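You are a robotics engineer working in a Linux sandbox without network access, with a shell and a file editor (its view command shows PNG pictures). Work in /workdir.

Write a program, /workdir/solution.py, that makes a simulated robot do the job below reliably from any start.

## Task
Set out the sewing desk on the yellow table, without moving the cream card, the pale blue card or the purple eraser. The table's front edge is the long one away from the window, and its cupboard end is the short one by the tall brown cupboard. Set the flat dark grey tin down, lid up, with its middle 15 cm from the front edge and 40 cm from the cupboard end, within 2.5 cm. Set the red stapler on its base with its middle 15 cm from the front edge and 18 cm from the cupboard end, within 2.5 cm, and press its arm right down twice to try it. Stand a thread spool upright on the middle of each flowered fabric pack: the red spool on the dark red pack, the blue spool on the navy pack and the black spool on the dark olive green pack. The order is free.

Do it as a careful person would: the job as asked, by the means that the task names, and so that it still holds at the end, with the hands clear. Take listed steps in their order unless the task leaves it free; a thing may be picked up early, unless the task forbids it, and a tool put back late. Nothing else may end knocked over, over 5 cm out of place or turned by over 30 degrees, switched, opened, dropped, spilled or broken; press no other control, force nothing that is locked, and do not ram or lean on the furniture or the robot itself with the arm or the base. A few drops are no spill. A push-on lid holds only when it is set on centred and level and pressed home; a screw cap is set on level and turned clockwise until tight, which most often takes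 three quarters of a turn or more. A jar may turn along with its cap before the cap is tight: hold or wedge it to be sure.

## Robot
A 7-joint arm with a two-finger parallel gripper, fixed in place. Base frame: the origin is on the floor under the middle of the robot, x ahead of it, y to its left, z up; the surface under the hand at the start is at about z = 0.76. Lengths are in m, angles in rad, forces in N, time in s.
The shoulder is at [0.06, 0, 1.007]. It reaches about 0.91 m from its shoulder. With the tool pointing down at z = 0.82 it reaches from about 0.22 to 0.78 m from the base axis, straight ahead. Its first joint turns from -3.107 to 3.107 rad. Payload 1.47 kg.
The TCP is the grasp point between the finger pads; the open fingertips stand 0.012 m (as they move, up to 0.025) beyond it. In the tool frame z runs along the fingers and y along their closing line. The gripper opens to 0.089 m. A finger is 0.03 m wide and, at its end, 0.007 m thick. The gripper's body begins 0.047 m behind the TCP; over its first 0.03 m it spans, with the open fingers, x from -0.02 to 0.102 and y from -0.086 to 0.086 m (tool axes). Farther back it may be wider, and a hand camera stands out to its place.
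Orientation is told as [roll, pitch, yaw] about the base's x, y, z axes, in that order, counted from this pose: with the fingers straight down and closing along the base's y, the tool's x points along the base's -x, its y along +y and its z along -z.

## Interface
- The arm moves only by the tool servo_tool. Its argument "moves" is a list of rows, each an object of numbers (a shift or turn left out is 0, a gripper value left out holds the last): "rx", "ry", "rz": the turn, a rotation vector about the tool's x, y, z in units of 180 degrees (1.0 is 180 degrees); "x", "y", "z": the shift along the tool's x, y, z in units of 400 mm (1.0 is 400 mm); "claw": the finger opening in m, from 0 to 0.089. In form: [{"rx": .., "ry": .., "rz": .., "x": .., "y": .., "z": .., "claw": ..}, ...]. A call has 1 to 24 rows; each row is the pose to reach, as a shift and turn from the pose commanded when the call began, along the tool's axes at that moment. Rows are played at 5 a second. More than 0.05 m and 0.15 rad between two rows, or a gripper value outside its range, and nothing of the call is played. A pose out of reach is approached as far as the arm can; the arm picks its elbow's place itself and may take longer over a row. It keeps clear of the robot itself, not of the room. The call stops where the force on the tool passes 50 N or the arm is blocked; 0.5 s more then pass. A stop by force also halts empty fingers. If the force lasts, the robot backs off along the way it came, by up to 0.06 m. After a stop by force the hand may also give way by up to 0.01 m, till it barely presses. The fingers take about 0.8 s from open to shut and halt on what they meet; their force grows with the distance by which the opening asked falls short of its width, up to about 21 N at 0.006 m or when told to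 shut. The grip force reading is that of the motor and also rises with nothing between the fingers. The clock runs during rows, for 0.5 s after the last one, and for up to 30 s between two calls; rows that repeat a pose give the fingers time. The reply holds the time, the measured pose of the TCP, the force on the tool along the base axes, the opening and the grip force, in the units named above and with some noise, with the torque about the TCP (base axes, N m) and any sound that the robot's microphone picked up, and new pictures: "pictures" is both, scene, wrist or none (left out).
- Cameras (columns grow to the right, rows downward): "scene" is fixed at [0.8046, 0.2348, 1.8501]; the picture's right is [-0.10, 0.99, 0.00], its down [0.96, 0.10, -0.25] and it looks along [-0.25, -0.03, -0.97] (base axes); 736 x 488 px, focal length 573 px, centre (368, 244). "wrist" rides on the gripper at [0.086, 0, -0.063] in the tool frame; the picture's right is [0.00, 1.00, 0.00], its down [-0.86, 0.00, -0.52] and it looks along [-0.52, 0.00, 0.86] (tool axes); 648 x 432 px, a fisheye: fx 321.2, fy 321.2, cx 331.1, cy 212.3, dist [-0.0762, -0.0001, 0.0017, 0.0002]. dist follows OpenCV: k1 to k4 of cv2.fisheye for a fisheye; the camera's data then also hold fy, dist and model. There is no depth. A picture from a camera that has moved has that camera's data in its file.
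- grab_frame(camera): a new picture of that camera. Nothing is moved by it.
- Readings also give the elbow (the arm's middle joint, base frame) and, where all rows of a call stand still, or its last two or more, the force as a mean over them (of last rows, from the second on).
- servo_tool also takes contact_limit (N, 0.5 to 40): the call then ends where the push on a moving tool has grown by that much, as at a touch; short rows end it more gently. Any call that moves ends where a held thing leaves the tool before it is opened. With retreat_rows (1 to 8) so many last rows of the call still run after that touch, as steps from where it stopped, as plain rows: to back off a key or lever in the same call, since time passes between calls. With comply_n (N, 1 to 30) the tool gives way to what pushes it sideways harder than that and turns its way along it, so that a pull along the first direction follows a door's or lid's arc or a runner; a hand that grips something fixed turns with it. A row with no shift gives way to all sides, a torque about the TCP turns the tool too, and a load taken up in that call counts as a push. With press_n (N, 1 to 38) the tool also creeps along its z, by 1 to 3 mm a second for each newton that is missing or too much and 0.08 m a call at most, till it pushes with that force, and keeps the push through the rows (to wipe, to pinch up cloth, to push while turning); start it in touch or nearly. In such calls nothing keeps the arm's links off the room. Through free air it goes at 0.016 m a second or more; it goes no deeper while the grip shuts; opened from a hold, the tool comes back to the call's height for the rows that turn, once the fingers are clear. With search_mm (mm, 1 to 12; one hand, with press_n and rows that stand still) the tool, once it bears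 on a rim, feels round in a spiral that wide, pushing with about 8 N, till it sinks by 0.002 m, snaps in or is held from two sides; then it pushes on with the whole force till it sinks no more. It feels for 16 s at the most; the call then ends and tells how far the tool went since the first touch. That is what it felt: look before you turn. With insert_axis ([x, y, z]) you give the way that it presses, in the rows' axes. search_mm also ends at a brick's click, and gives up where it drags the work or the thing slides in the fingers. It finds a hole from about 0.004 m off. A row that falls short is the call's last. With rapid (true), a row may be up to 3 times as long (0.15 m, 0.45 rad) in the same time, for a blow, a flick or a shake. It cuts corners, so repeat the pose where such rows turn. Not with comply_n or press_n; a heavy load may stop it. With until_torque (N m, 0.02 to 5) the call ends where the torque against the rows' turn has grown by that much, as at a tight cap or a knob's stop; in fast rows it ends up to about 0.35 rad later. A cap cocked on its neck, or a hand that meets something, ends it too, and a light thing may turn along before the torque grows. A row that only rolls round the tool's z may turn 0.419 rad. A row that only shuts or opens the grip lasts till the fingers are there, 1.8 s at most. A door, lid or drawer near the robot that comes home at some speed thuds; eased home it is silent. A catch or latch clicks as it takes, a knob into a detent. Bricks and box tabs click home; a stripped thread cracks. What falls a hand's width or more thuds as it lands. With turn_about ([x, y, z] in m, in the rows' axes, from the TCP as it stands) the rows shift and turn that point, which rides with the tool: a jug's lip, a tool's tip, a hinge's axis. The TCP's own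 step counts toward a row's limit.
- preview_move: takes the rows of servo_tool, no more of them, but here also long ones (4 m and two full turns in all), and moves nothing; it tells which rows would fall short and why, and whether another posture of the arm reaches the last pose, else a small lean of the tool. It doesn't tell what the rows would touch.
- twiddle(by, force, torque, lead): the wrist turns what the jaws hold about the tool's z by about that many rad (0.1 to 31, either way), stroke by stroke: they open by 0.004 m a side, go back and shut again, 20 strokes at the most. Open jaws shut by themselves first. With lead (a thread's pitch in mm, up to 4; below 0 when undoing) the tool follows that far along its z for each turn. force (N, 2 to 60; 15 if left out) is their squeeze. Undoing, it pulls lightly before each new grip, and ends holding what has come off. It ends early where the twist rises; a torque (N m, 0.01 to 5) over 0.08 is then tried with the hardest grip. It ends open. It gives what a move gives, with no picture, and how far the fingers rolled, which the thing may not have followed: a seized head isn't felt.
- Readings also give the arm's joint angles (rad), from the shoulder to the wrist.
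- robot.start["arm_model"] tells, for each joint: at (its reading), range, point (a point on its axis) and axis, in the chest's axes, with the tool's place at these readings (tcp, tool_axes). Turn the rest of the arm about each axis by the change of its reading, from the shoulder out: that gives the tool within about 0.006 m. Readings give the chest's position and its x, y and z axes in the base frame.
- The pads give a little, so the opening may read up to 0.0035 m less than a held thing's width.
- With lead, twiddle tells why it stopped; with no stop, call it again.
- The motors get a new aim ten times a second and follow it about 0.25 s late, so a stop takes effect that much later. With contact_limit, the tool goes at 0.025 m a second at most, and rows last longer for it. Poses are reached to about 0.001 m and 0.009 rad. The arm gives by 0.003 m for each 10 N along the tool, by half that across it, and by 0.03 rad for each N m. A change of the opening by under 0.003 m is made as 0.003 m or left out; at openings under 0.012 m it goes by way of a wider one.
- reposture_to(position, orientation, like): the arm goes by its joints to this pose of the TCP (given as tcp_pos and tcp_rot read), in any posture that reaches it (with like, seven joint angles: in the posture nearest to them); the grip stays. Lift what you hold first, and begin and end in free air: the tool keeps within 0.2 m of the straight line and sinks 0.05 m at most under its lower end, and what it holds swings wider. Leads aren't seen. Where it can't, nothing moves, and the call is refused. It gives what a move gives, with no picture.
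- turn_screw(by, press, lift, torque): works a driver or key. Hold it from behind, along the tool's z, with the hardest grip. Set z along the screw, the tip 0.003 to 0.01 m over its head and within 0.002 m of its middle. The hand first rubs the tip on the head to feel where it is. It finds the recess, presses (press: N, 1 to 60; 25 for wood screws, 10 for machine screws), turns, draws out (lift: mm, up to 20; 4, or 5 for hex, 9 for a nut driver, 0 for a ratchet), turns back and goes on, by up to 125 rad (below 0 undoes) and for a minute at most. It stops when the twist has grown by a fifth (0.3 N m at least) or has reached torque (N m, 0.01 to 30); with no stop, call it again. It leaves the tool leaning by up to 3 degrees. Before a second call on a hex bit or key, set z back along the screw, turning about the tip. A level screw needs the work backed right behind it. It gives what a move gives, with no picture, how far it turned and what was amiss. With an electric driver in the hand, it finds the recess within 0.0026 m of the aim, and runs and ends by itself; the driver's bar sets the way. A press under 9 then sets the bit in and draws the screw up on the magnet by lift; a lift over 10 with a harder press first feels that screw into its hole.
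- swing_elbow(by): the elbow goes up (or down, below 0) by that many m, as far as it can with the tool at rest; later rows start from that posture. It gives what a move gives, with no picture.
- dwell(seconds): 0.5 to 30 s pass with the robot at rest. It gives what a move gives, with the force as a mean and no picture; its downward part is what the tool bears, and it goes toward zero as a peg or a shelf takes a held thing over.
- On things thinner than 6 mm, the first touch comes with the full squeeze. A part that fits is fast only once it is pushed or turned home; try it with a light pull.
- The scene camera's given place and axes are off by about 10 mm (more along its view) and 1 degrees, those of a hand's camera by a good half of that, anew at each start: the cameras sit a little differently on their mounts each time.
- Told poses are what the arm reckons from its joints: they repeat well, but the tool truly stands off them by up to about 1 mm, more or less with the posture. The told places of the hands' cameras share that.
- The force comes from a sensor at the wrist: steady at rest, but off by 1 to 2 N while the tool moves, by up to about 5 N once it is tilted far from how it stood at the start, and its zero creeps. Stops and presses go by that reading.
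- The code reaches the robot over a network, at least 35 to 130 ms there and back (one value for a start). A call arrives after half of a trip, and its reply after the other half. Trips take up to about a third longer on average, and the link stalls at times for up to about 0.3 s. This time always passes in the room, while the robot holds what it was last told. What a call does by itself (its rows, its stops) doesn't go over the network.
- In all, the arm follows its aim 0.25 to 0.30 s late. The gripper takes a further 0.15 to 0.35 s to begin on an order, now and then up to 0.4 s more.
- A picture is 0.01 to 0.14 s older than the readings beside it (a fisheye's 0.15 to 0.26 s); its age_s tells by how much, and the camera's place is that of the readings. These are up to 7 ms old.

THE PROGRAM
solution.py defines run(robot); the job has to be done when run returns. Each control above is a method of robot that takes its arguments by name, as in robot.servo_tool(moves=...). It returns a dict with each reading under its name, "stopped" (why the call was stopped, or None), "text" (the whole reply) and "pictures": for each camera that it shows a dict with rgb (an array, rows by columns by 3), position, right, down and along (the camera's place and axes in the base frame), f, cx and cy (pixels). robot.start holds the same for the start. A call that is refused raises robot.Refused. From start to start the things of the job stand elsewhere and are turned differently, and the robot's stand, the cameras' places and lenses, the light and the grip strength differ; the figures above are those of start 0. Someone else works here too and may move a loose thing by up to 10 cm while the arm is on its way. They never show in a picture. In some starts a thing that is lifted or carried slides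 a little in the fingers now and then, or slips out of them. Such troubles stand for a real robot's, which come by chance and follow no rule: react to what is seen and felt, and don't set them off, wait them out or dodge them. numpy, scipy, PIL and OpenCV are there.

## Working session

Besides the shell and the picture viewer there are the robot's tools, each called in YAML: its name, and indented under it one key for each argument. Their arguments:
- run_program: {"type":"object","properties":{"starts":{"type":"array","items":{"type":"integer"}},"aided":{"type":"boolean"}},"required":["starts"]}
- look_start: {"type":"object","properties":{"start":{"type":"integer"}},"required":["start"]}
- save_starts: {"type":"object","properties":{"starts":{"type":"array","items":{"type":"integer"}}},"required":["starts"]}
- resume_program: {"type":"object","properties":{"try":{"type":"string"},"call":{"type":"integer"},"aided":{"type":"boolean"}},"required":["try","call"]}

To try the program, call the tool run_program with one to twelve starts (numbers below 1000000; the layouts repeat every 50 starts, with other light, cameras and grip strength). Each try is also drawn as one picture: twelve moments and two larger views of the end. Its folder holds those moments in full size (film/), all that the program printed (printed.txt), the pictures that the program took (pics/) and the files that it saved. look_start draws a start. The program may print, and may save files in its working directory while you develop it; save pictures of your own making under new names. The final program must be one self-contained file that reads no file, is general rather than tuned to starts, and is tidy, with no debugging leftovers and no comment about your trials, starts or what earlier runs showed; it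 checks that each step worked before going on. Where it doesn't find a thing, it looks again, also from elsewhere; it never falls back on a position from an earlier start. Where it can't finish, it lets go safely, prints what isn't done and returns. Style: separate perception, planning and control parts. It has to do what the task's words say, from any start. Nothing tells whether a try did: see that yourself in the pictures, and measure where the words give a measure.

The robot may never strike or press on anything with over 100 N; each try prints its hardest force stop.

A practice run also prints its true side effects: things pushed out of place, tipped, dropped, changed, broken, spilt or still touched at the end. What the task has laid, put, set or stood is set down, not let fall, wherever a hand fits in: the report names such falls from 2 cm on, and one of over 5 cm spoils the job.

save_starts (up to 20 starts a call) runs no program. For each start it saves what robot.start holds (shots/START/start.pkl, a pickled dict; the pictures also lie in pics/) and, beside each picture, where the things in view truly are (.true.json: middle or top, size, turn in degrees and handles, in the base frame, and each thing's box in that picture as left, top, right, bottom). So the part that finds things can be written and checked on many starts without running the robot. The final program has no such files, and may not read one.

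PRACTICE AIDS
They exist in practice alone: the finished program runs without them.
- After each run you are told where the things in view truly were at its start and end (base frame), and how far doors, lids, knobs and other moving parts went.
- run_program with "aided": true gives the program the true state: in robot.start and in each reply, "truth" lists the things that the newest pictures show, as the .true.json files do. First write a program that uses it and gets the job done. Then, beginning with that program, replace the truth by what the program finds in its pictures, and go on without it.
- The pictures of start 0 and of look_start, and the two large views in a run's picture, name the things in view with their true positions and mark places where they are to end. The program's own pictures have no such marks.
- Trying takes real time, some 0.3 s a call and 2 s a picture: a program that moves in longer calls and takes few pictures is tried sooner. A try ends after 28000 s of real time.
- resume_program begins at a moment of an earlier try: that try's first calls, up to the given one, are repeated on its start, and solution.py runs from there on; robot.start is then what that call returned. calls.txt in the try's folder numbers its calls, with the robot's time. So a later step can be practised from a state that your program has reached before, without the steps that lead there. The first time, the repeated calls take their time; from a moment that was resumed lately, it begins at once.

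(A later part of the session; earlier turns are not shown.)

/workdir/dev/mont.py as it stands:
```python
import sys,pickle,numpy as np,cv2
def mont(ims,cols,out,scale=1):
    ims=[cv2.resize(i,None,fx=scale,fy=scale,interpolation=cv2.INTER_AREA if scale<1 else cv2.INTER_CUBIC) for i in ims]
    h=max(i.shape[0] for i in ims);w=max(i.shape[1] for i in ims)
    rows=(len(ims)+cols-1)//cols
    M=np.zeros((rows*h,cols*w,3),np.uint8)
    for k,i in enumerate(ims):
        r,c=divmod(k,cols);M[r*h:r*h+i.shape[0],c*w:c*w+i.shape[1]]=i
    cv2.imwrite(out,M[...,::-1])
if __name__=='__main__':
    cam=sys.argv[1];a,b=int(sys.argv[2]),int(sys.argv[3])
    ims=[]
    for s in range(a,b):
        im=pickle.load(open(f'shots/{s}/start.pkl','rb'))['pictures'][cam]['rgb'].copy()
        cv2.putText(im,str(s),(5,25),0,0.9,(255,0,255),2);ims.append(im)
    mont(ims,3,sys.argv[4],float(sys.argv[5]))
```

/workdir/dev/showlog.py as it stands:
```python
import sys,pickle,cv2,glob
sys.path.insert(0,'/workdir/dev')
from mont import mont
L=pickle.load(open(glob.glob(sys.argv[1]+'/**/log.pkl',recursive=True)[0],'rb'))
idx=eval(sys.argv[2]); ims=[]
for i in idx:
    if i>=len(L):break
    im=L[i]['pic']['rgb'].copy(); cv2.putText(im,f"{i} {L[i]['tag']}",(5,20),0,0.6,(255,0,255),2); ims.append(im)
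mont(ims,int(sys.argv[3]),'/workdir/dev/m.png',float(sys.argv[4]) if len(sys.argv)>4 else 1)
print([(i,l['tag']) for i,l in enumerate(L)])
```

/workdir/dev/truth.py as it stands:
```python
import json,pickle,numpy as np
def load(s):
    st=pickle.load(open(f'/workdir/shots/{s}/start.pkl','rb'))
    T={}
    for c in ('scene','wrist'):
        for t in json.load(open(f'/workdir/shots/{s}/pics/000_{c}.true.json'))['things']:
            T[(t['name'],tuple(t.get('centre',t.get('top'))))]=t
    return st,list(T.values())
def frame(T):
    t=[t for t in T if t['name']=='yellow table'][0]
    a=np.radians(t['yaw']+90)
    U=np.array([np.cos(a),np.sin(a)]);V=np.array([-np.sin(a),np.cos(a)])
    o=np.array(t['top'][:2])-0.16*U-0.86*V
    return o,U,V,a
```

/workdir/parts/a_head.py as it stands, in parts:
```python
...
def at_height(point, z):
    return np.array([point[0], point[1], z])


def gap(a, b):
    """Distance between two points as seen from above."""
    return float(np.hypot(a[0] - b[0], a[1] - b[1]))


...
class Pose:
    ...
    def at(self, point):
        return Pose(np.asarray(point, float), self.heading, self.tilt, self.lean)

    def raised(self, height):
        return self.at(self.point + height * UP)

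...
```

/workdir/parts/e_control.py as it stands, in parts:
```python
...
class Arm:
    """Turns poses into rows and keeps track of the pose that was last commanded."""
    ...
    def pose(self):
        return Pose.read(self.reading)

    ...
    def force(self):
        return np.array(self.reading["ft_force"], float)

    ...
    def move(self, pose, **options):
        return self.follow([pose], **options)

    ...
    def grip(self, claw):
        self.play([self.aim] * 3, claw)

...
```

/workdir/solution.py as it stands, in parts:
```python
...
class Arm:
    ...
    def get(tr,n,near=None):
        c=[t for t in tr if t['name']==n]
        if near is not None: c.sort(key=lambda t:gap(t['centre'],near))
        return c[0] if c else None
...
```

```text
truly, at the start (base frame, m): button tin middle [0.533, 0.358, 0.771], turned -55.0 degrees; yellow table top [0.4, 0.47, 0.76], turned -90.0 degrees; stapler middle [0.43, 0.097, 0.776], turned -70.0 degrees; stapler arm middle [0.431, 0.096, 0.801], turned to -0.0 degrees (shut 0.0, open 9.0); thread spool middle [0.529, -0.139, 0.781], turned -43.0 degrees; red fabric pack middle [0.725, -0.085, 0.766], turned -72.0 degrees; thread spool middle [0.603, 0.209, 0.781], turned 65.0 degrees; navy fabric pack middle [0.613, -0.018, 0.773], turned -85.0 degrees; thread spool middle [0.644, 0.329, 0.781], turned 94.0 degrees; olive fabric pack middle [0.765, 0.066, 0.766], turned -68.0 degrees; cream gift card middle [0.33, 0.352, 0.76], turned -86.0 degrees; blue gift card middle [0.426, 0.61, 0.76], turned -62.0 degrees; eraser middle [0.443, -0.18, 0.766], turned -125.0 degrees; colouring kit middle [0.663, -0.234, 0.891], turned -91.0 degrees; dream catcher kit middle [0.609, -0.264, 0.86], turned -90.0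 degrees; scratch art kit middle [0.634, -0.268, 0.867], turned -91.0 degrees
truly, at the end (base frame, m): button tin middle [0.371, 0.031, 0.771], turned -55.0 degrees; yellow table top [0.4, 0.47, 0.76], turned -90.0 degrees; stapler middle [0.29, -0.209, 0.776], turned -90.0 degrees; stapler arm middle [0.29, -0.21, 0.801], turned to -0.0 degrees (shut 0.0, open 9.0); thread spool middle [0.529, -0.139, 0.781], turned -43.0 degrees; red fabric pack middle [0.725, -0.085, 0.766], turned -72.0 degrees; thread spool middle [0.619, -0.031, 0.789], turned 54.0 degrees; navy fabric pack middle [0.61, -0.017, 0.766]; thread spool middle [0.704, 0.3, 0.781], turned 100.0 degrees; olive fabric pack middle [0.59, 0.033, 0.772]; cream gift card middle [0.33, 0.352, 0.76], turned -86.0 degrees; blue gift card middle [0.426, 0.61, 0.76], turned -62.0 degrees; eraser middle [0.443, -0.18, 0.766], turned -125.0 degrees; colouring kit middle [0.663, -0.234, 0.891], turned -91.0 degrees; dream catcher kit middle [0.609, -0.264, 0.86], turned -90.0 degrees; scratch art kit middle [0.634, -0.268, 0.867], turned -91.0 degrees
truly, parts that move: stapler arm turns from 0 (shut) to 9 (open) degrees: -0 at the start, -0 to -0 on the way, -0 at the end; button tin lid turns from 0 (shut) to 110 (open) degrees: -0 at the start, -0 to 21.8 on the way, 5 at the end
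grip    stapler t35.8 rel [ 0.1 -0.2 20.1] z 0.776 yaw 0 tilt 0 w 0.0348 28.1 Fz -0.1
lift    stapler t37.7 rel [-0.1 -0.2 20. ] z 0.816 yaw 0 tilt 0 w 0.0348 27.8 Fz -2.6
carry   stapler t41.5 rel [-1.1  0.3 21.6] z 0.814 yaw 0 tilt 2 w 0.0348 27.3 Fz -2.6
  STOP 44.0 stopped in row 3: the force on the tool changed by as much as was asked; the commanded pose now lies on the row's line, as far along as the tool got | chest axes: [[1.0, 0.0, 0.0], [0.0, 1.0, 0.0], [0.0, 0.0, 1.0]]
set     stapler t44.0 rel [-0.5 -0.3 22. ] z 0.778 yaw 0 tilt 1 w 0.0348 27.4 Fz -2.6
left    stapler t47.8 rel [ -0.7  -0.  113.5] z 0.776 yaw 0 tilt 0 w 0.0644 0.0 Fz -0.4
grip    button  t58.5 rel [-0.3 -2.4 10.8] z 0.771 yaw 0 tilt 0 w 0.0703 28.1 Fz -0.1
lift    button  t60.7 rel [-1.3 -6.2 31.8] z 0.78 yaw 0 tilt 17 w 0.071 27.0 Fz -0.6
carry   button  t64.8 rel [-1.3 -6.2 32.2] z 0.779 yaw 0 tilt 16 w 0.071 26.7 Fz -0.8
  STOP 66.5 stopped in row 2: the force on the tool changed by as much as was asked; the commanded pose now lies on the row's line, as far along as the tool got | heard: thud
set     button  t66.5 rel [-1.1 -1.9 23.2] z 0.771 yaw 0 tilt 0 w 0.071 27.2 Fz -0.4
left    button  t70.1 rel [ -0.2  -2.  113.3] z 0.771 yaw 0 tilt 0 w 0.0888 0.0 Fz -0.4
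grip    thread  t80.2 rel [22.4 53.3 36.8] z 0.781 yaw 73 tilt 0 w 0.0 22.8 Fz 0.1
lift    thread  t82.1 rel [-12.5  53.5  79.4] z 0.781 yaw 73 tilt 0 w 0.0 22.7 Fz -0.3
carry   thread  t85.7 rel [-143.7 -171.6  -30.6] z 0.781 yaw 54 tilt 0 w 0.0 22.8 Fz 0.3
  STOP 88.7 no touch | chest position: [0.0001, -0.0, 1.0071]
set     thread  t88.7 rel [-107.8 -171.3  -74.7] z 0.781 yaw 54 tilt 0 w 0.0 21.9 Fz 0.4
left    thread  t92.7 rel [-164.9 -171.7   -5.4] z 0.781 yaw 54 tilt 0 w 0.0492 0.2 Fz -0.2
grip    thread  t101.2 rel [-2.2  1.6 13.2] z 0.782 yaw 48 tilt 3 w 0.0274 28.1 Fz 0.3
lift    thread  t103.0 rel [-2.7  0.9 13.1] z 0.837 yaw 48 tilt 3 w 0.0274 27.3 Fz -0.6
carry   thread  t106.1 rel [-3.1  1.6 13. ] z 0.837 yaw 49 tilt 3 w 0.0274 28.1 Fz -0.2
  STOP 108.5 stopped in row 3: the force on the tool changed by as much as was asked; the commanded pose now lies on the row's line, as far along as the tool got | chest axes: [[1.0, 0.0, 0.0], [0.0, 1.0, 0.0], [0.0, 0.0, 1.0]]
set     thread  t108.5 rel [-2.5  1.6 13.3] z 0.801 yaw 49 tilt 3 w 0.0274 27.5 Fz -0.1
left    thread  t112.4 rel [-35.8  14.8 110.4] z 0.789 yaw 43 tilt 0 w 0.05 0.1 Fz -0.1

start 13: the program ran to its end; ended at 117 s after 77 calls; force stops 0; side effects: none; picture: runs/010_start13/film.png
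truly, at the start (base frame, m): button tin middle [0.541, 0.474, 0.771], turned -55.0 degrees; yellow table top [0.4, 0.57, 0.76], turned -90.0 degrees; stapler middle [0.332, 0.107, 0.776], turned -70.0 degrees; stapler arm middle [0.333, 0.106, 0.801], turned to -0.0 degrees (shut 0.0, open 9.0); thread spool middle [0.494, 0.09, 0.781], turned 18.0 degrees; red fabric pack middle [0.725, 0.015, 0.766], turned -72.0 degrees; thread spool middle [0.566, 0.219, 0.781], turned -97.0 degrees; navy fabric pack middle [0.613, 0.082, 0.773], turned -85.0 degrees; thread spool middle [0.734, 0.422, 0.781], turned 135.0 degrees; olive fabric pack middle [0.765, 0.166, 0.766], turned -68.0 degrees; cream gift card middle [0.358, 0.265, 0.76], turned 140.0 degrees; blue gift card middle [0.361, 0.466, 0.76], turned 94.0 degrees; eraser middle [0.348, -0.174, 0.766], turned -178.0 degrees; button tin lid middle [0.541, 0.474, 0.788], turned to -0.0 degrees (shut 0.0, open 110.0)
truly, at the end (base frame, m): button tin middle [0.372, 0.132, 0.771], turned -55.0 degrees; yellow table top [0.4, 0.57, 0.76], turned -90.0 degrees; stapler middle [0.46, -0.11, 0.776], turned -90.0 degrees; stapler arm middle [0.46, -0.112, 0.801], turned to -0.0 degrees (shut 0.0, open 9.0); thread spool middle [0.494, 0.09, 0.781], turned 18.0 degrees; red fabric pack middle [0.725, 0.015, 0.766], turned -72.0 degrees; thread spool middle [0.615, 0.082, 0.789], turned -105.0 degrees; navy fabric pack middle [0.609, 0.083, 0.766]; thread spool middle [0.765, 0.166, 0.794], turned 116.0 degrees; olive fabric pack middle [0.765, 0.166, 0.766], turned -68.0 degrees; cream gift card middle [0.358, 0.265, 0.76], turned 140.0 degrees; blue gift card middle [0.361, 0.466, 0.76], turned 94.0 degrees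; eraser middle [0.348, -0.174, 0.766], turned -178.0 degrees; colouring kit middle [0.663, -0.134, 0.891], turned -91.0 degrees; dream catcher kit middle [0.609, -0.164, 0.86], turned -90.0 degrees; scratch art kit middle [0.634, -0.168, 0.867], turned -91.0 degrees
truly, parts that move: stapler arm turns from 0 (shut) to 9 (open) degrees: -0 at the start, -0 to -0 on the way, -0 at the end; button tin lid turns from 0 (shut) to 110 (open) degrees: -0 at the start, -0 to 1 on the way, 0 at the end; kitchen scale tare button slides from 0 (shut) to 2 (open) mm: -0 at the start, -0 to -0 on the way, -0 at the end
   stapler t40.2 rel [ 0.8 -0.1 20.6] z 0.815 yaw 0 tilt 0 w 0.0347 27.9 Fz -2.5
  STOP 42.9 stopped in row 3: the force on the tool changed by as much as was asked; the commanded pose now lies on the row's line, as far along as the tool got | chest axes: [[1.0, 0.0, 0.0], [0.0, 1.0, 0.0], [0.0, 0.0, 1.0]]
set     stapler t42.9 rel [ 0.7  0.5 20.5] z 0.776 yaw 0 tilt 0 w 0.0347 27.9 Fz -2.5
left    stapler t46.8 rel [  0.5  -0.  110.2] z 0.776 yaw 0 tilt 0 w 0.0644 0.1 Fz -0.2
grip    button  t60.8 rel [ 0.9  3.2 11.4] z 0.771 yaw -180 tilt 0 w 0.0703 28.2 Fz 2.1
lift    button  t62.4 rel [-0.   2.7 12.3] z 0.799 yaw -180 tilt 1 w 0.0703 28.1 Fz -1.5
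carry   button  t66.7 rel [ 0.6  2.3 15. ] z 0.797 yaw -180 tilt 1 w 0.0709 28.0 Fz -1.4
  STOP 68.8 stopped in row 3: the force on the tool changed by as much as was asked; the commanded pose now lies on the row's line, as far along as the tool got | chest axes: [[1.0, 0.0, 0.0], [0.0, 1.0, 0.0], [0.0, 0.0, 1.0]]
set     button  t68.8 rel [ 0.5  2.5 14.5] z 0.771 yaw -180 tilt 0 w 0.0709 28.3 Fz 1.1
left    button  t72.7 rel [  1.8   2.5 104.4] z 0.771 yaw -180 tilt 0 w 0.0888 0.1 Fz -0.2
grip    thread  t83.5 rel [-9.1  0.1  9.4] z 0.782 yaw 105 tilt 0 w 0.0271 27.8 Fz 0.0
lift    thread  t85.4 rel [-9.   0.6  9.4] z 0.837 yaw 105 tilt 0 w 0.0271 27.8 Fz -0.6
carry   thread  t88.7 rel [-9.   0.2 10.2] z 0.836 yaw 105 tilt 0 w 0.0271 28.1 Fz -0.2
  STOP 91.5 stopped in row 3: the force on the tool changed by as much as was asked; the commanded pose now lies on the row's line, as far along as the tool got | chest axes: [[1.0, 0.0, 0.0], [0.0, 1.0, 0.0], [0.0, 0.0, 1.0]]
set     thread  t91.5 rel [-9.   0.3  9.9] z 0.794 yaw 105 tilt 0 w 0.0271 28.0 Fz 0.4
left    thread  t95.1 rel [-67.1   0.1  78.8] z 0.794 yaw 105 tilt 0 w 0.0495 0.1 Fz -0.4
grip    thread  t103.7 rel [-4.2  0.8 12. ] z 0.782 yaw -118 tilt 0 w 0.0271 27.9 Fz 0.1
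lift    thread  t105.6 rel [-3.5  0.3 12.5] z 0.837 yaw -118 tilt 0 w 0.0271 28.1 Fz -0.6
carry   thread  t108.1 rel [-4.7  0.5 15. ] z 0.834 yaw -117 tilt 0 w 0.0271 28.0 Fz -0.3
  STOP 110.4 stopped in row 3: the force on the tool changed by as much as was asked; the commanded pose now lies on the row's line, as far along as the tool got | chest axes: [[1.0, 0.0, 0.0], [0.0, 1.0, 0.0], [0.0, 0.0, 1.0]]
set     thread  t110.4 rel [-5.1  0.5 14.7] z 0.801 yaw -117 tilt 0 w 0.0271 27.7 Fz -0.6
left    thread  t114.3 rel [-38.5  -0.  111.7] z 0.789 yaw -116 tilt 4 w 0.0502 0.1 Fz -0.5

start 14: the program ran to its end; ended at 134 s after 80 calls; force stops 0; side effects: spool tipped; picture: runs/010_start14/film.png
truly, at the start (base frame, m): button tin middle [0.504, 0.391, 0.771], turned -55.0 degrees; yellow table top [0.4, 0.52, 0.76], turned -90.0 degrees; stapler middle [0.466, 0.184, 0.776], turned -70.0 degrees; stapler arm middle [0.467, 0.183, 0.801], turned to -0.0 degrees (shut 0.0, open 9.0); thread spool middle [0.496, 0.004, 0.781], turned -162.0 degrees; red fabric pack middle [0.725, -0.035, 0.766], turned -72.0 degrees; thread spool middle [0.619, 0.212, 0.781], turned -115.0 degrees; navy fabric pack middle [0.613, 0.032, 0.773], turned -85.0 degrees; thread spool middle [0.695, 0.377, 0.781], turned -157.0 degrees; olive fabric pack middle [0.765, 0.116, 0.766], turned -68.0 degrees; cream gift card middle [0.342, 0.215, 0.76], turned -151.0 degrees; blue gift card middle [0.369, 0.661, 0.76], turned 72.0 degrees; eraser middle [0.275, 0.012, 0.766], turned 109.0 degrees; colouring kit middle [0.663, -0.184, 0.891], turned -91.0 degrees; dream catcher kit middle [0.609, -0.214, 0.86], turned -90.0 degrees; scratch art kit middle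 [0.634, -0.218, 0.867], turned -91.0 degrees
truly, at the end (base frame, m): button tin middle [0.372, 0.081, 0.771], turned -55.0 degrees; yellow table top [0.4, 0.52, 0.76], turned -90.0 degrees; stapler middle [0.39, -0.158, 0.776], turned 90.0 degrees; stapler arm middle [0.39, -0.157, 0.801], turned to -0.0 degrees (shut 0.0, open 9.0); thread spool middle [0.502, -0.033, 0.774], turned -168.0 degrees; red fabric pack middle [0.725, -0.035, 0.766], turned -72.0 degrees; thread spool middle [0.615, 0.032, 0.789], turned -123.0 degrees; navy fabric pack middle [0.609, 0.033, 0.766]; thread spool middle [0.766, 0.116, 0.794], turned -174.0 degrees; olive fabric pack middle [0.765, 0.116, 0.766], turned -68.0 degrees; cream gift card middle [0.342, 0.215, 0.76], turned -151.0 degrees; blue gift card middle [0.369, 0.661, 0.76], turned 72.0 degrees; eraser middle [0.275, 0.012, 0.766], turned 109.0 degrees; colouring kit middle [0.663, -0.184, 0.891], turned -91.0 degrees; dream catcher kit middle [0.609, -0.214, 0.86], turned -90.0 degrees; scratch art kit middle [0.634, -0.218, 0.867], turned -91.0 degrees
truly, parts that move: stapler arm turns from 0 (shut) to 9 (open) degrees: -0 at the start, -0 to 0.3 on the way, -0 at the end; button tin lid turns from 0 (shut) to 110 (open) degrees: -0 at the start, -0 to 0.7 on the way, 0 at the end; kitchen scale tare button slides from 0 (shut) to 2 (open) mm: -0 at the start, -0 to -0 on the way, -0 at the end
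0. 20.] z 0.816 yaw 180 tilt 0 w 0.0347 28.0 Fz -2.7
  STOP 57.2 stopped in row 3: the force on the tool changed by as much as was asked; the commanded pose now lies on the row's line, as far along as the tool got | chest axes: [[1.0, 0.0, 0.0], [0.0, 1.0, 0.0], [0.0, 0.0, 1.0]]
set     stapler t57.2 rel [-1.7  0.3 19.4] z 0.777 yaw 180 tilt 1 w 0.0347 27.9 Fz -0.9
left    stapler t61.2 rel [ -2.    0.2 109.8] z 0.776 yaw 180 tilt 0 w 0.0643 0.0 Fz -0.4
grip    button  t75.6 rel [ 0.1  2.5 10.4] z 0.771 yaw -180 tilt 0 w 0.0704 28.1 Fz -0.3
lift    button  t77.4 rel [-0.3  2.9 10.6] z 0.801 yaw -180 tilt 0 w 0.0704 27.8 Fz -1.6
carry   button  t81.4 rel [ 0.1  3.2 10.2] z 0.801 yaw -180 tilt 1 w 0.0704 28.0 Fz -1.5
  STOP 83.7 stopped in row 3: the force on the tool changed by as much as was asked; the commanded pose now lies on the row's line, as far along as the tool got | chest axes: [[1.0, 0.0, 0.0], [0.0, 1.0, 0.0], [0.0, 0.0, 1.0]]
set     button  t83.7 rel [-1.   2.6 10.1] z 0.771 yaw -180 tilt 0 w 0.0704 28.2 Fz -0.6
left    button  t87.8 rel [ -0.5   2.9 100.3] z 0.771 yaw -180 tilt 0 w 0.0883 0.2 Fz -0.5
grip    thread  t98.5 rel [-8.1 -0.4 10.8] z 0.782 yaw 174 tilt 0 w 0.0272 28.0 Fz -0.6
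lift    thread  t100.5 rel [-9.  -0.7 11.2] z 0.836 yaw 174 tilt 0 w 0.0272 27.9 Fz -0.8
carry   thread  t104.1 rel [-8.5 -0.9 11.2] z 0.836 yaw 174 tilt 0 w 0.0272 27.9 Fz -0.9
  STOP 107.0 stopped in row 3: the force on the tool changed by as much as was asked; the commanded pose now lies on the row's line, as far along as the tool got | chest axes: [[1.0, 0.0, 0.0], [0.0, 1.0, 0.0], [0.0, 0.0, 1.0]]
set     thread  t107.0 rel [-8.1 -0.3 11.3] z 0.794 yaw 174 tilt 0 w 0.0272 27.9 Fz 0.3
left    thread  t111.1 rel [-65.6  -0.5  80.2] z 0.794 yaw 174 tilt 0 w 0.0499 0.1 Fz -0.6
grip    thread  t119.8 rel [-3.7 -0.7 12.9] z 0.782 yaw -134 tilt 0 w 0.0272 27.9 Fz -0.4
lift    thread  t121.7 rel [-4.2  0.3 13. ] z 0.836 yaw -134 tilt 0 w 0.0272 28.1 Fz -1.1
carry   thread  t124.6 rel [-3.8 -0.2 13.1] z 0.836 yaw -134 tilt 0 w 0.0272 28.0 Fz -0.9
  STOP 127.0 stopped in row 3: the force on the tool changed by as much as was asked; the commanded pose now lies on the row's line, as far along as the tool got | chest axes: [[1.0, 0.0, 0.0], [0.0, 1.0, 0.0], [0.0, 0.0, 1.0]]
set     thread  t127.0 rel [-4.1  0.  13.6] z 0.802 yaw -134 tilt 1 w 0.0272 28.2 Fz -0.5
left    thread  t131.1 rel [-3.730e+01  1.000e-01  1.105e+02] z 0.789 yaw -135 tilt 4 w 0.0499 0.1 Fz -0.6
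```

```bash
cd /workdir
grep -h MOVED runs/010_*/printed.txt; python3 - <<'E'
import pickle,numpy as np
for s in (1,0,12):
    L=pickle.load(open(f'runs/010_start{s}/log.pkl','rb'))
    print(s,[(i,l['tag'][:7]) for i,l in enumerate(L)][8:] if s==1 else '')
    for i,l in enumerate(L):
        if i>=19: print(i,l['tag'][:6],l['reading']['t'],[(t['name'][:4],t['centre'],t.get('tilt')) for t in l['truth'] if t['name'].startswith(('navy','olive'))+(s==12 and i<22 and t['name'].startswith('thread'))],l['reading']['tcp_pos'][2]) if l['tag'][:3] in('set','lef','car','pre') or s==12 and i<22 else 0
E
python3 dev/showlog.py runs/010_start1 "[22,23,26,27,28,29]" 3 0.9 >/dev/null
```

```text
1 [(8, 'v5'), (9, 'pre sta'), (10, 'grip'), (11, 'lift'), (12, 'carry'), (13, 'set'), (14, 'left'), (15, 'pre but'), (16, 'grip'), (17, 'lift'), (18, 'carry'), (19, 'set'), (20, 'left'), (21, 'pre thr'), (22, 'grip'), (23, 'lift'), (24, 'carry'), (25, 'set'), (26, 'left'), (27, 'pre thr'), (28, 'grip'), (29, 'lift'), (30, 'carry'), (31, 'set'), (32, 'left'), (33, 'end'), (34, 'end')]
19 set 83.3 [('navy', [0.613, 0.032, 0.773], 6), ('oliv', [0.765, 0.116, 0.766], 0)] 0.7817
20 left 87.1 [('navy', [0.613, 0.032, 0.773], 6), ('oliv', [0.765, 0.116, 0.766], 0)] 0.8719
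21 pre th 91.8 [('navy', [0.613, 0.032, 0.773], 6), ('oliv', [0.765, 0.116, 0.766], 0)] 0.8749
24 carry 103.1 [('navy', [0.613, 0.032, 0.773], 6), ('oliv', [0.765, 0.116, 0.766], 0)] 0.8503
25 set 105.9 [('navy', [0.613, 0.032, 0.773], 6), ('oliv', [0.765, 0.116, 0.766], 0)] 0.8078
26 left 109.6 [('navy', [0.613, 0.032, 0.773], 6), ('oliv', [0.765, 0.116, 0.766], 0)] 0.8977
27 pre th 112.6 [('navy', [0.613, 0.032, 0.773], 6), ('oliv', [0.765, 0.116, 0.766], 0)] 0.8749
30 carry 123.0 [('navy', [0.613, 0.032, 0.773], 6), ('oliv', [0.765, 0.116, 0.766], 0)] 0.85
31 set 125.4 [('navy', [0.609, 0.033, 0.766], None), ('oliv', [0.765, 0.116, 0.766], 0)] 0.8153
32 left 129.1 [('navy', [0.609, 0.033, 0.766], None), ('oliv', [0.765, 0.116, 0.766], 0)] 0.9063
0 
19 set 70.2 [('navy', [0.663, 0.032, 0.773], 6), ('oliv', [0.815, 0.117, 0.766], 0)] 0.782
20 left 74.0 [('navy', [0.663, 0.032, 0.773], 6), ('oliv', [0.815, 0.117, 0.766], 0)] 0.872
21 pre th 78.9 [('navy', [0.663, 0.032, 0.773], 6), ('oliv', [0.815, 0.117, 0.766], 0)] 0.8748
24 carry 89.5 [('navy', [0.663, 0.032, 0.773], 6), ('oliv', [0.815, 0.117, 0.766], 0)] 0.85
25 set 92.2 [('navy', [0.663, 0.032, 0.773], 6), ('oliv', [0.815, 0.116, 0.765], None)] 0.8082
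26 left 96.1 [('navy', [0.663, 0.032, 0.773], 6), ('oliv', [0.815, 0.116, 0.765], None)] 0.8978
27 pre th 98.7 [('navy', [0.663, 0.032, 0.773], 6), ('oliv', [0.815, 0.116, 0.765], None)] 0.8753
30 carry 109.0 [('navy', [0.663, 0.032, 0.773], 6), ('oliv', [0.815, 0.116, 0.765], None)] 0.8506
31 set 111.3 [('navy', [0.659, 0.033, 0.766], None), ('oliv', [0.815, 0.116, 0.765], None)] 0.8183
32 left 115.2 [('navy', [0.659, 0.033, 0.766], None), ('oliv', [0.815, 0.116, 0.765], None)] 0.9081
12 
19 set 66.5 [('thre', [0.529, -0.139, 0.781], 0), ('thre', [0.603, 0.209, 0.781], 0), ('navy', [0.613, -0.018, 0.773], 6), ('thre', [0.644, 0.329, 0.781], 0), ('oliv', [0.765, 0.066, 0.766], 0)] 0.7942
20 left 70.1 [('thre', [0.529, -0.139, 0.781], 0), ('thre', [0.603, 0.209, 0.781], 0), ('navy', [0.613, -0.018, 0.773], 6), ('thre', [0.644, 0.329, 0.781], 0), ('oliv', [0.765, 0.066, 0.766], 0)] 0.8843
21 pre th 74.4 [('thre', [0.529, -0.139, 0.781], 0), ('thre', [0.603, 0.209, 0.781], 0), ('navy', [0.613, -0.018, 0.773], 6), ('thre', [0.644, 0.329, 0.781], 0), ('oliv', [0.765, 0.066, 0.766], 0)] 0.8749
24 carry 85.7 [('navy', [0.613, -0.018, 0.773], 6), ('oliv', [0.765, 0.066, 0.766], 0)] 0.8499
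25 set 88.7 [('navy', [0.613, -0.018, 0.773], 6), ('oliv', [0.765, 0.066, 0.765], None)] 0.793
26 left 92.7 [('navy', [0.613, -0.018, 0.773], 6), ('oliv', [0.758, 0.079, 0.842], None)] 0.8831
27 pre th 95.5 [('navy', [0.613, -0.018, 0.773], 6), ('oliv', [0.563, 0.253, 0.772], None)] 0.8754
30 carry 106.1 [('navy', [0.613, -0.018, 0.773], 6), ('oliv', [0.593, 0.023, 0.79], None)] 0.8503
31 set 108.5 [('navy', [0.61, -0.017, 0.766], None), ('oliv', [0.59, 0.033, 0.774], None)] 0.8143
32 left 112.4 [('navy', [0.61, -0.017, 0.766], None), ('oliv', [0.59, 0.033, 0.772], None)] 0.905
```

View /workdir/dev/m.png

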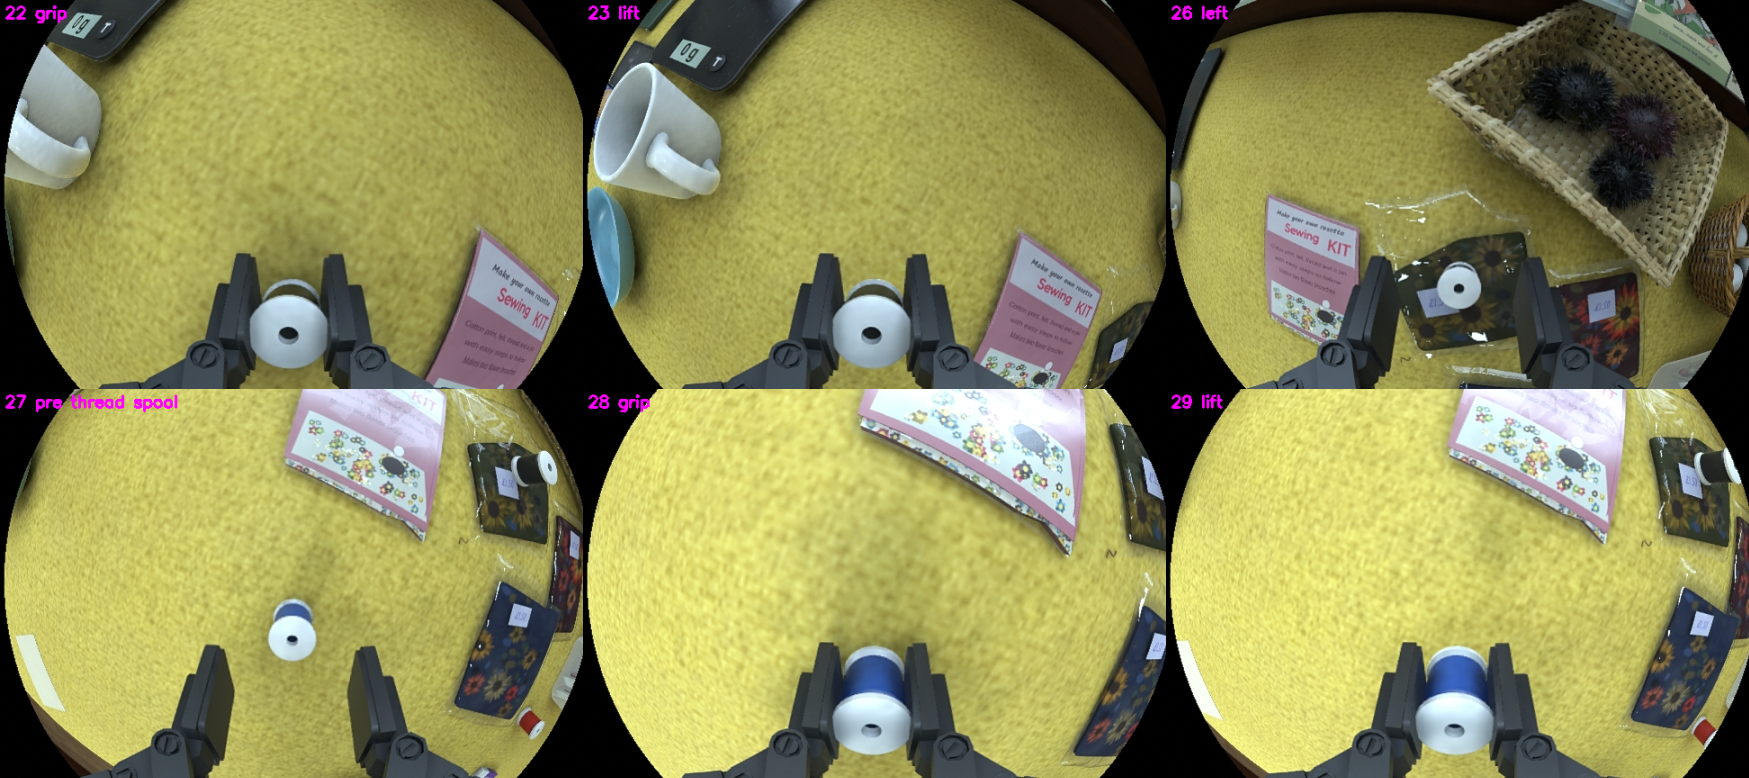

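```bash
cd /workdir; tail -22 runs/010_start1/calls.txt | cut -c1-150; cat > dev/exp5.py <<'E'
def run(robot):
    a=Arm(robot)
    def tr():
        r=robot.grab_frame(camera='wrist')['truth']
        n=[t for t in r if t['name'].startswith('navy')][0]; s=min((t for t in r if t['name']=='thread spool'),key=lambda t:gap(t['centre'],a.pose.point))
        return n['centre'][2],n.get('tilt'),s['centre'][2],s['tilt']
    print(a.pose.point,tr())
    P=a.aim
    for z in list(np.arange(0.826,0.8175,-0.002))+list(np.arange(0.817,0.797,-0.001)):
        a.move(P.at(at_height(P.point,z)),settle=3)
        print(f'{z:.4f}',a.pose.point[2],a.force[2],*tr())
        if a.force[2]>7:break
    a.grip(0.045);print(tr());a.move(a.aim.raised(0.05),settle=5);print(tr())
E
cat parts/a_head.py parts/b_view.py parts/e_control.py dev/exp5.py > solution.py
```

```text
59 105.9 s servo_tool
60 106.0 s grab_frame
61 107.6 s servo_tool
62 109.6 s servo_tool
63 109.6 s grab_frame
64 112.6 s servo_tool
65 112.7 s grab_frame
66 116.5 s servo_tool
67 118.1 s servo_tool
68 118.2 s grab_frame
69 120.0 s servo_tool
70 120.0 s grab_frame
71 123.0 s servo_tool
72 123.1 s grab_frame
73 125.4 s servo_tool
74 125.5 s grab_frame
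75 127.1 s servo_tool
76 129.1 s servo_tool
77 129.2 s grab_frame
78 131.2 s servo_tool
79 131.2 s grab_frame
80 131.3 s grab_frame
```

```bash
cd /workdir && ls parts dev runs && cat dev/exp5.py
```

```text
dev:
base.py
exp1.py
exp2.py
exp3.py
exp4.py
exp5.py
m.png
m0.png
m1.png
mont.py
showlog.py
t_cal.py
t_cal2.py
t_col.py
t_table.py
truth.py

parts:
a_head.py
b_view.py
e_control.py

runs:
002_start1
005_start26
006_start0
007_start2
008_start50
009_start50
010_start0
010_start1
010_start10
010_start11
010_start12
010_start13
010_start14
010_start3
010_start4
010_start6
010_start7
010_start8
def run(robot):
    a=Arm(robot)
    def tr():
        r=robot.grab_frame(camera='wrist')['truth']
        n=[t for t in r if t['name'].startswith('navy')][0]; s=min((t for t in r if t['name']=='thread spool'),key=lambda t:gap(t['centre'],a.pose.point))
        return n['centre'][2],n.get('tilt'),s['centre'][2],s['tilt']
    print(a.pose.point,tr())
    P=a.aim
    for z in list(np.arange(0.826,0.8175,-0.002))+list(np.arange(0.817,0.797,-0.001)):
        a.move(P.at(at_height(P.point,z)),settle=3)
        print(f'{z:.4f}',a.pose.point[2],a.force[2],*tr())
        if a.force[2]>7:break
    a.grip(0.045);print(tr());a.move(a.aim.raised(0.05),settle=5);print(tr())
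```

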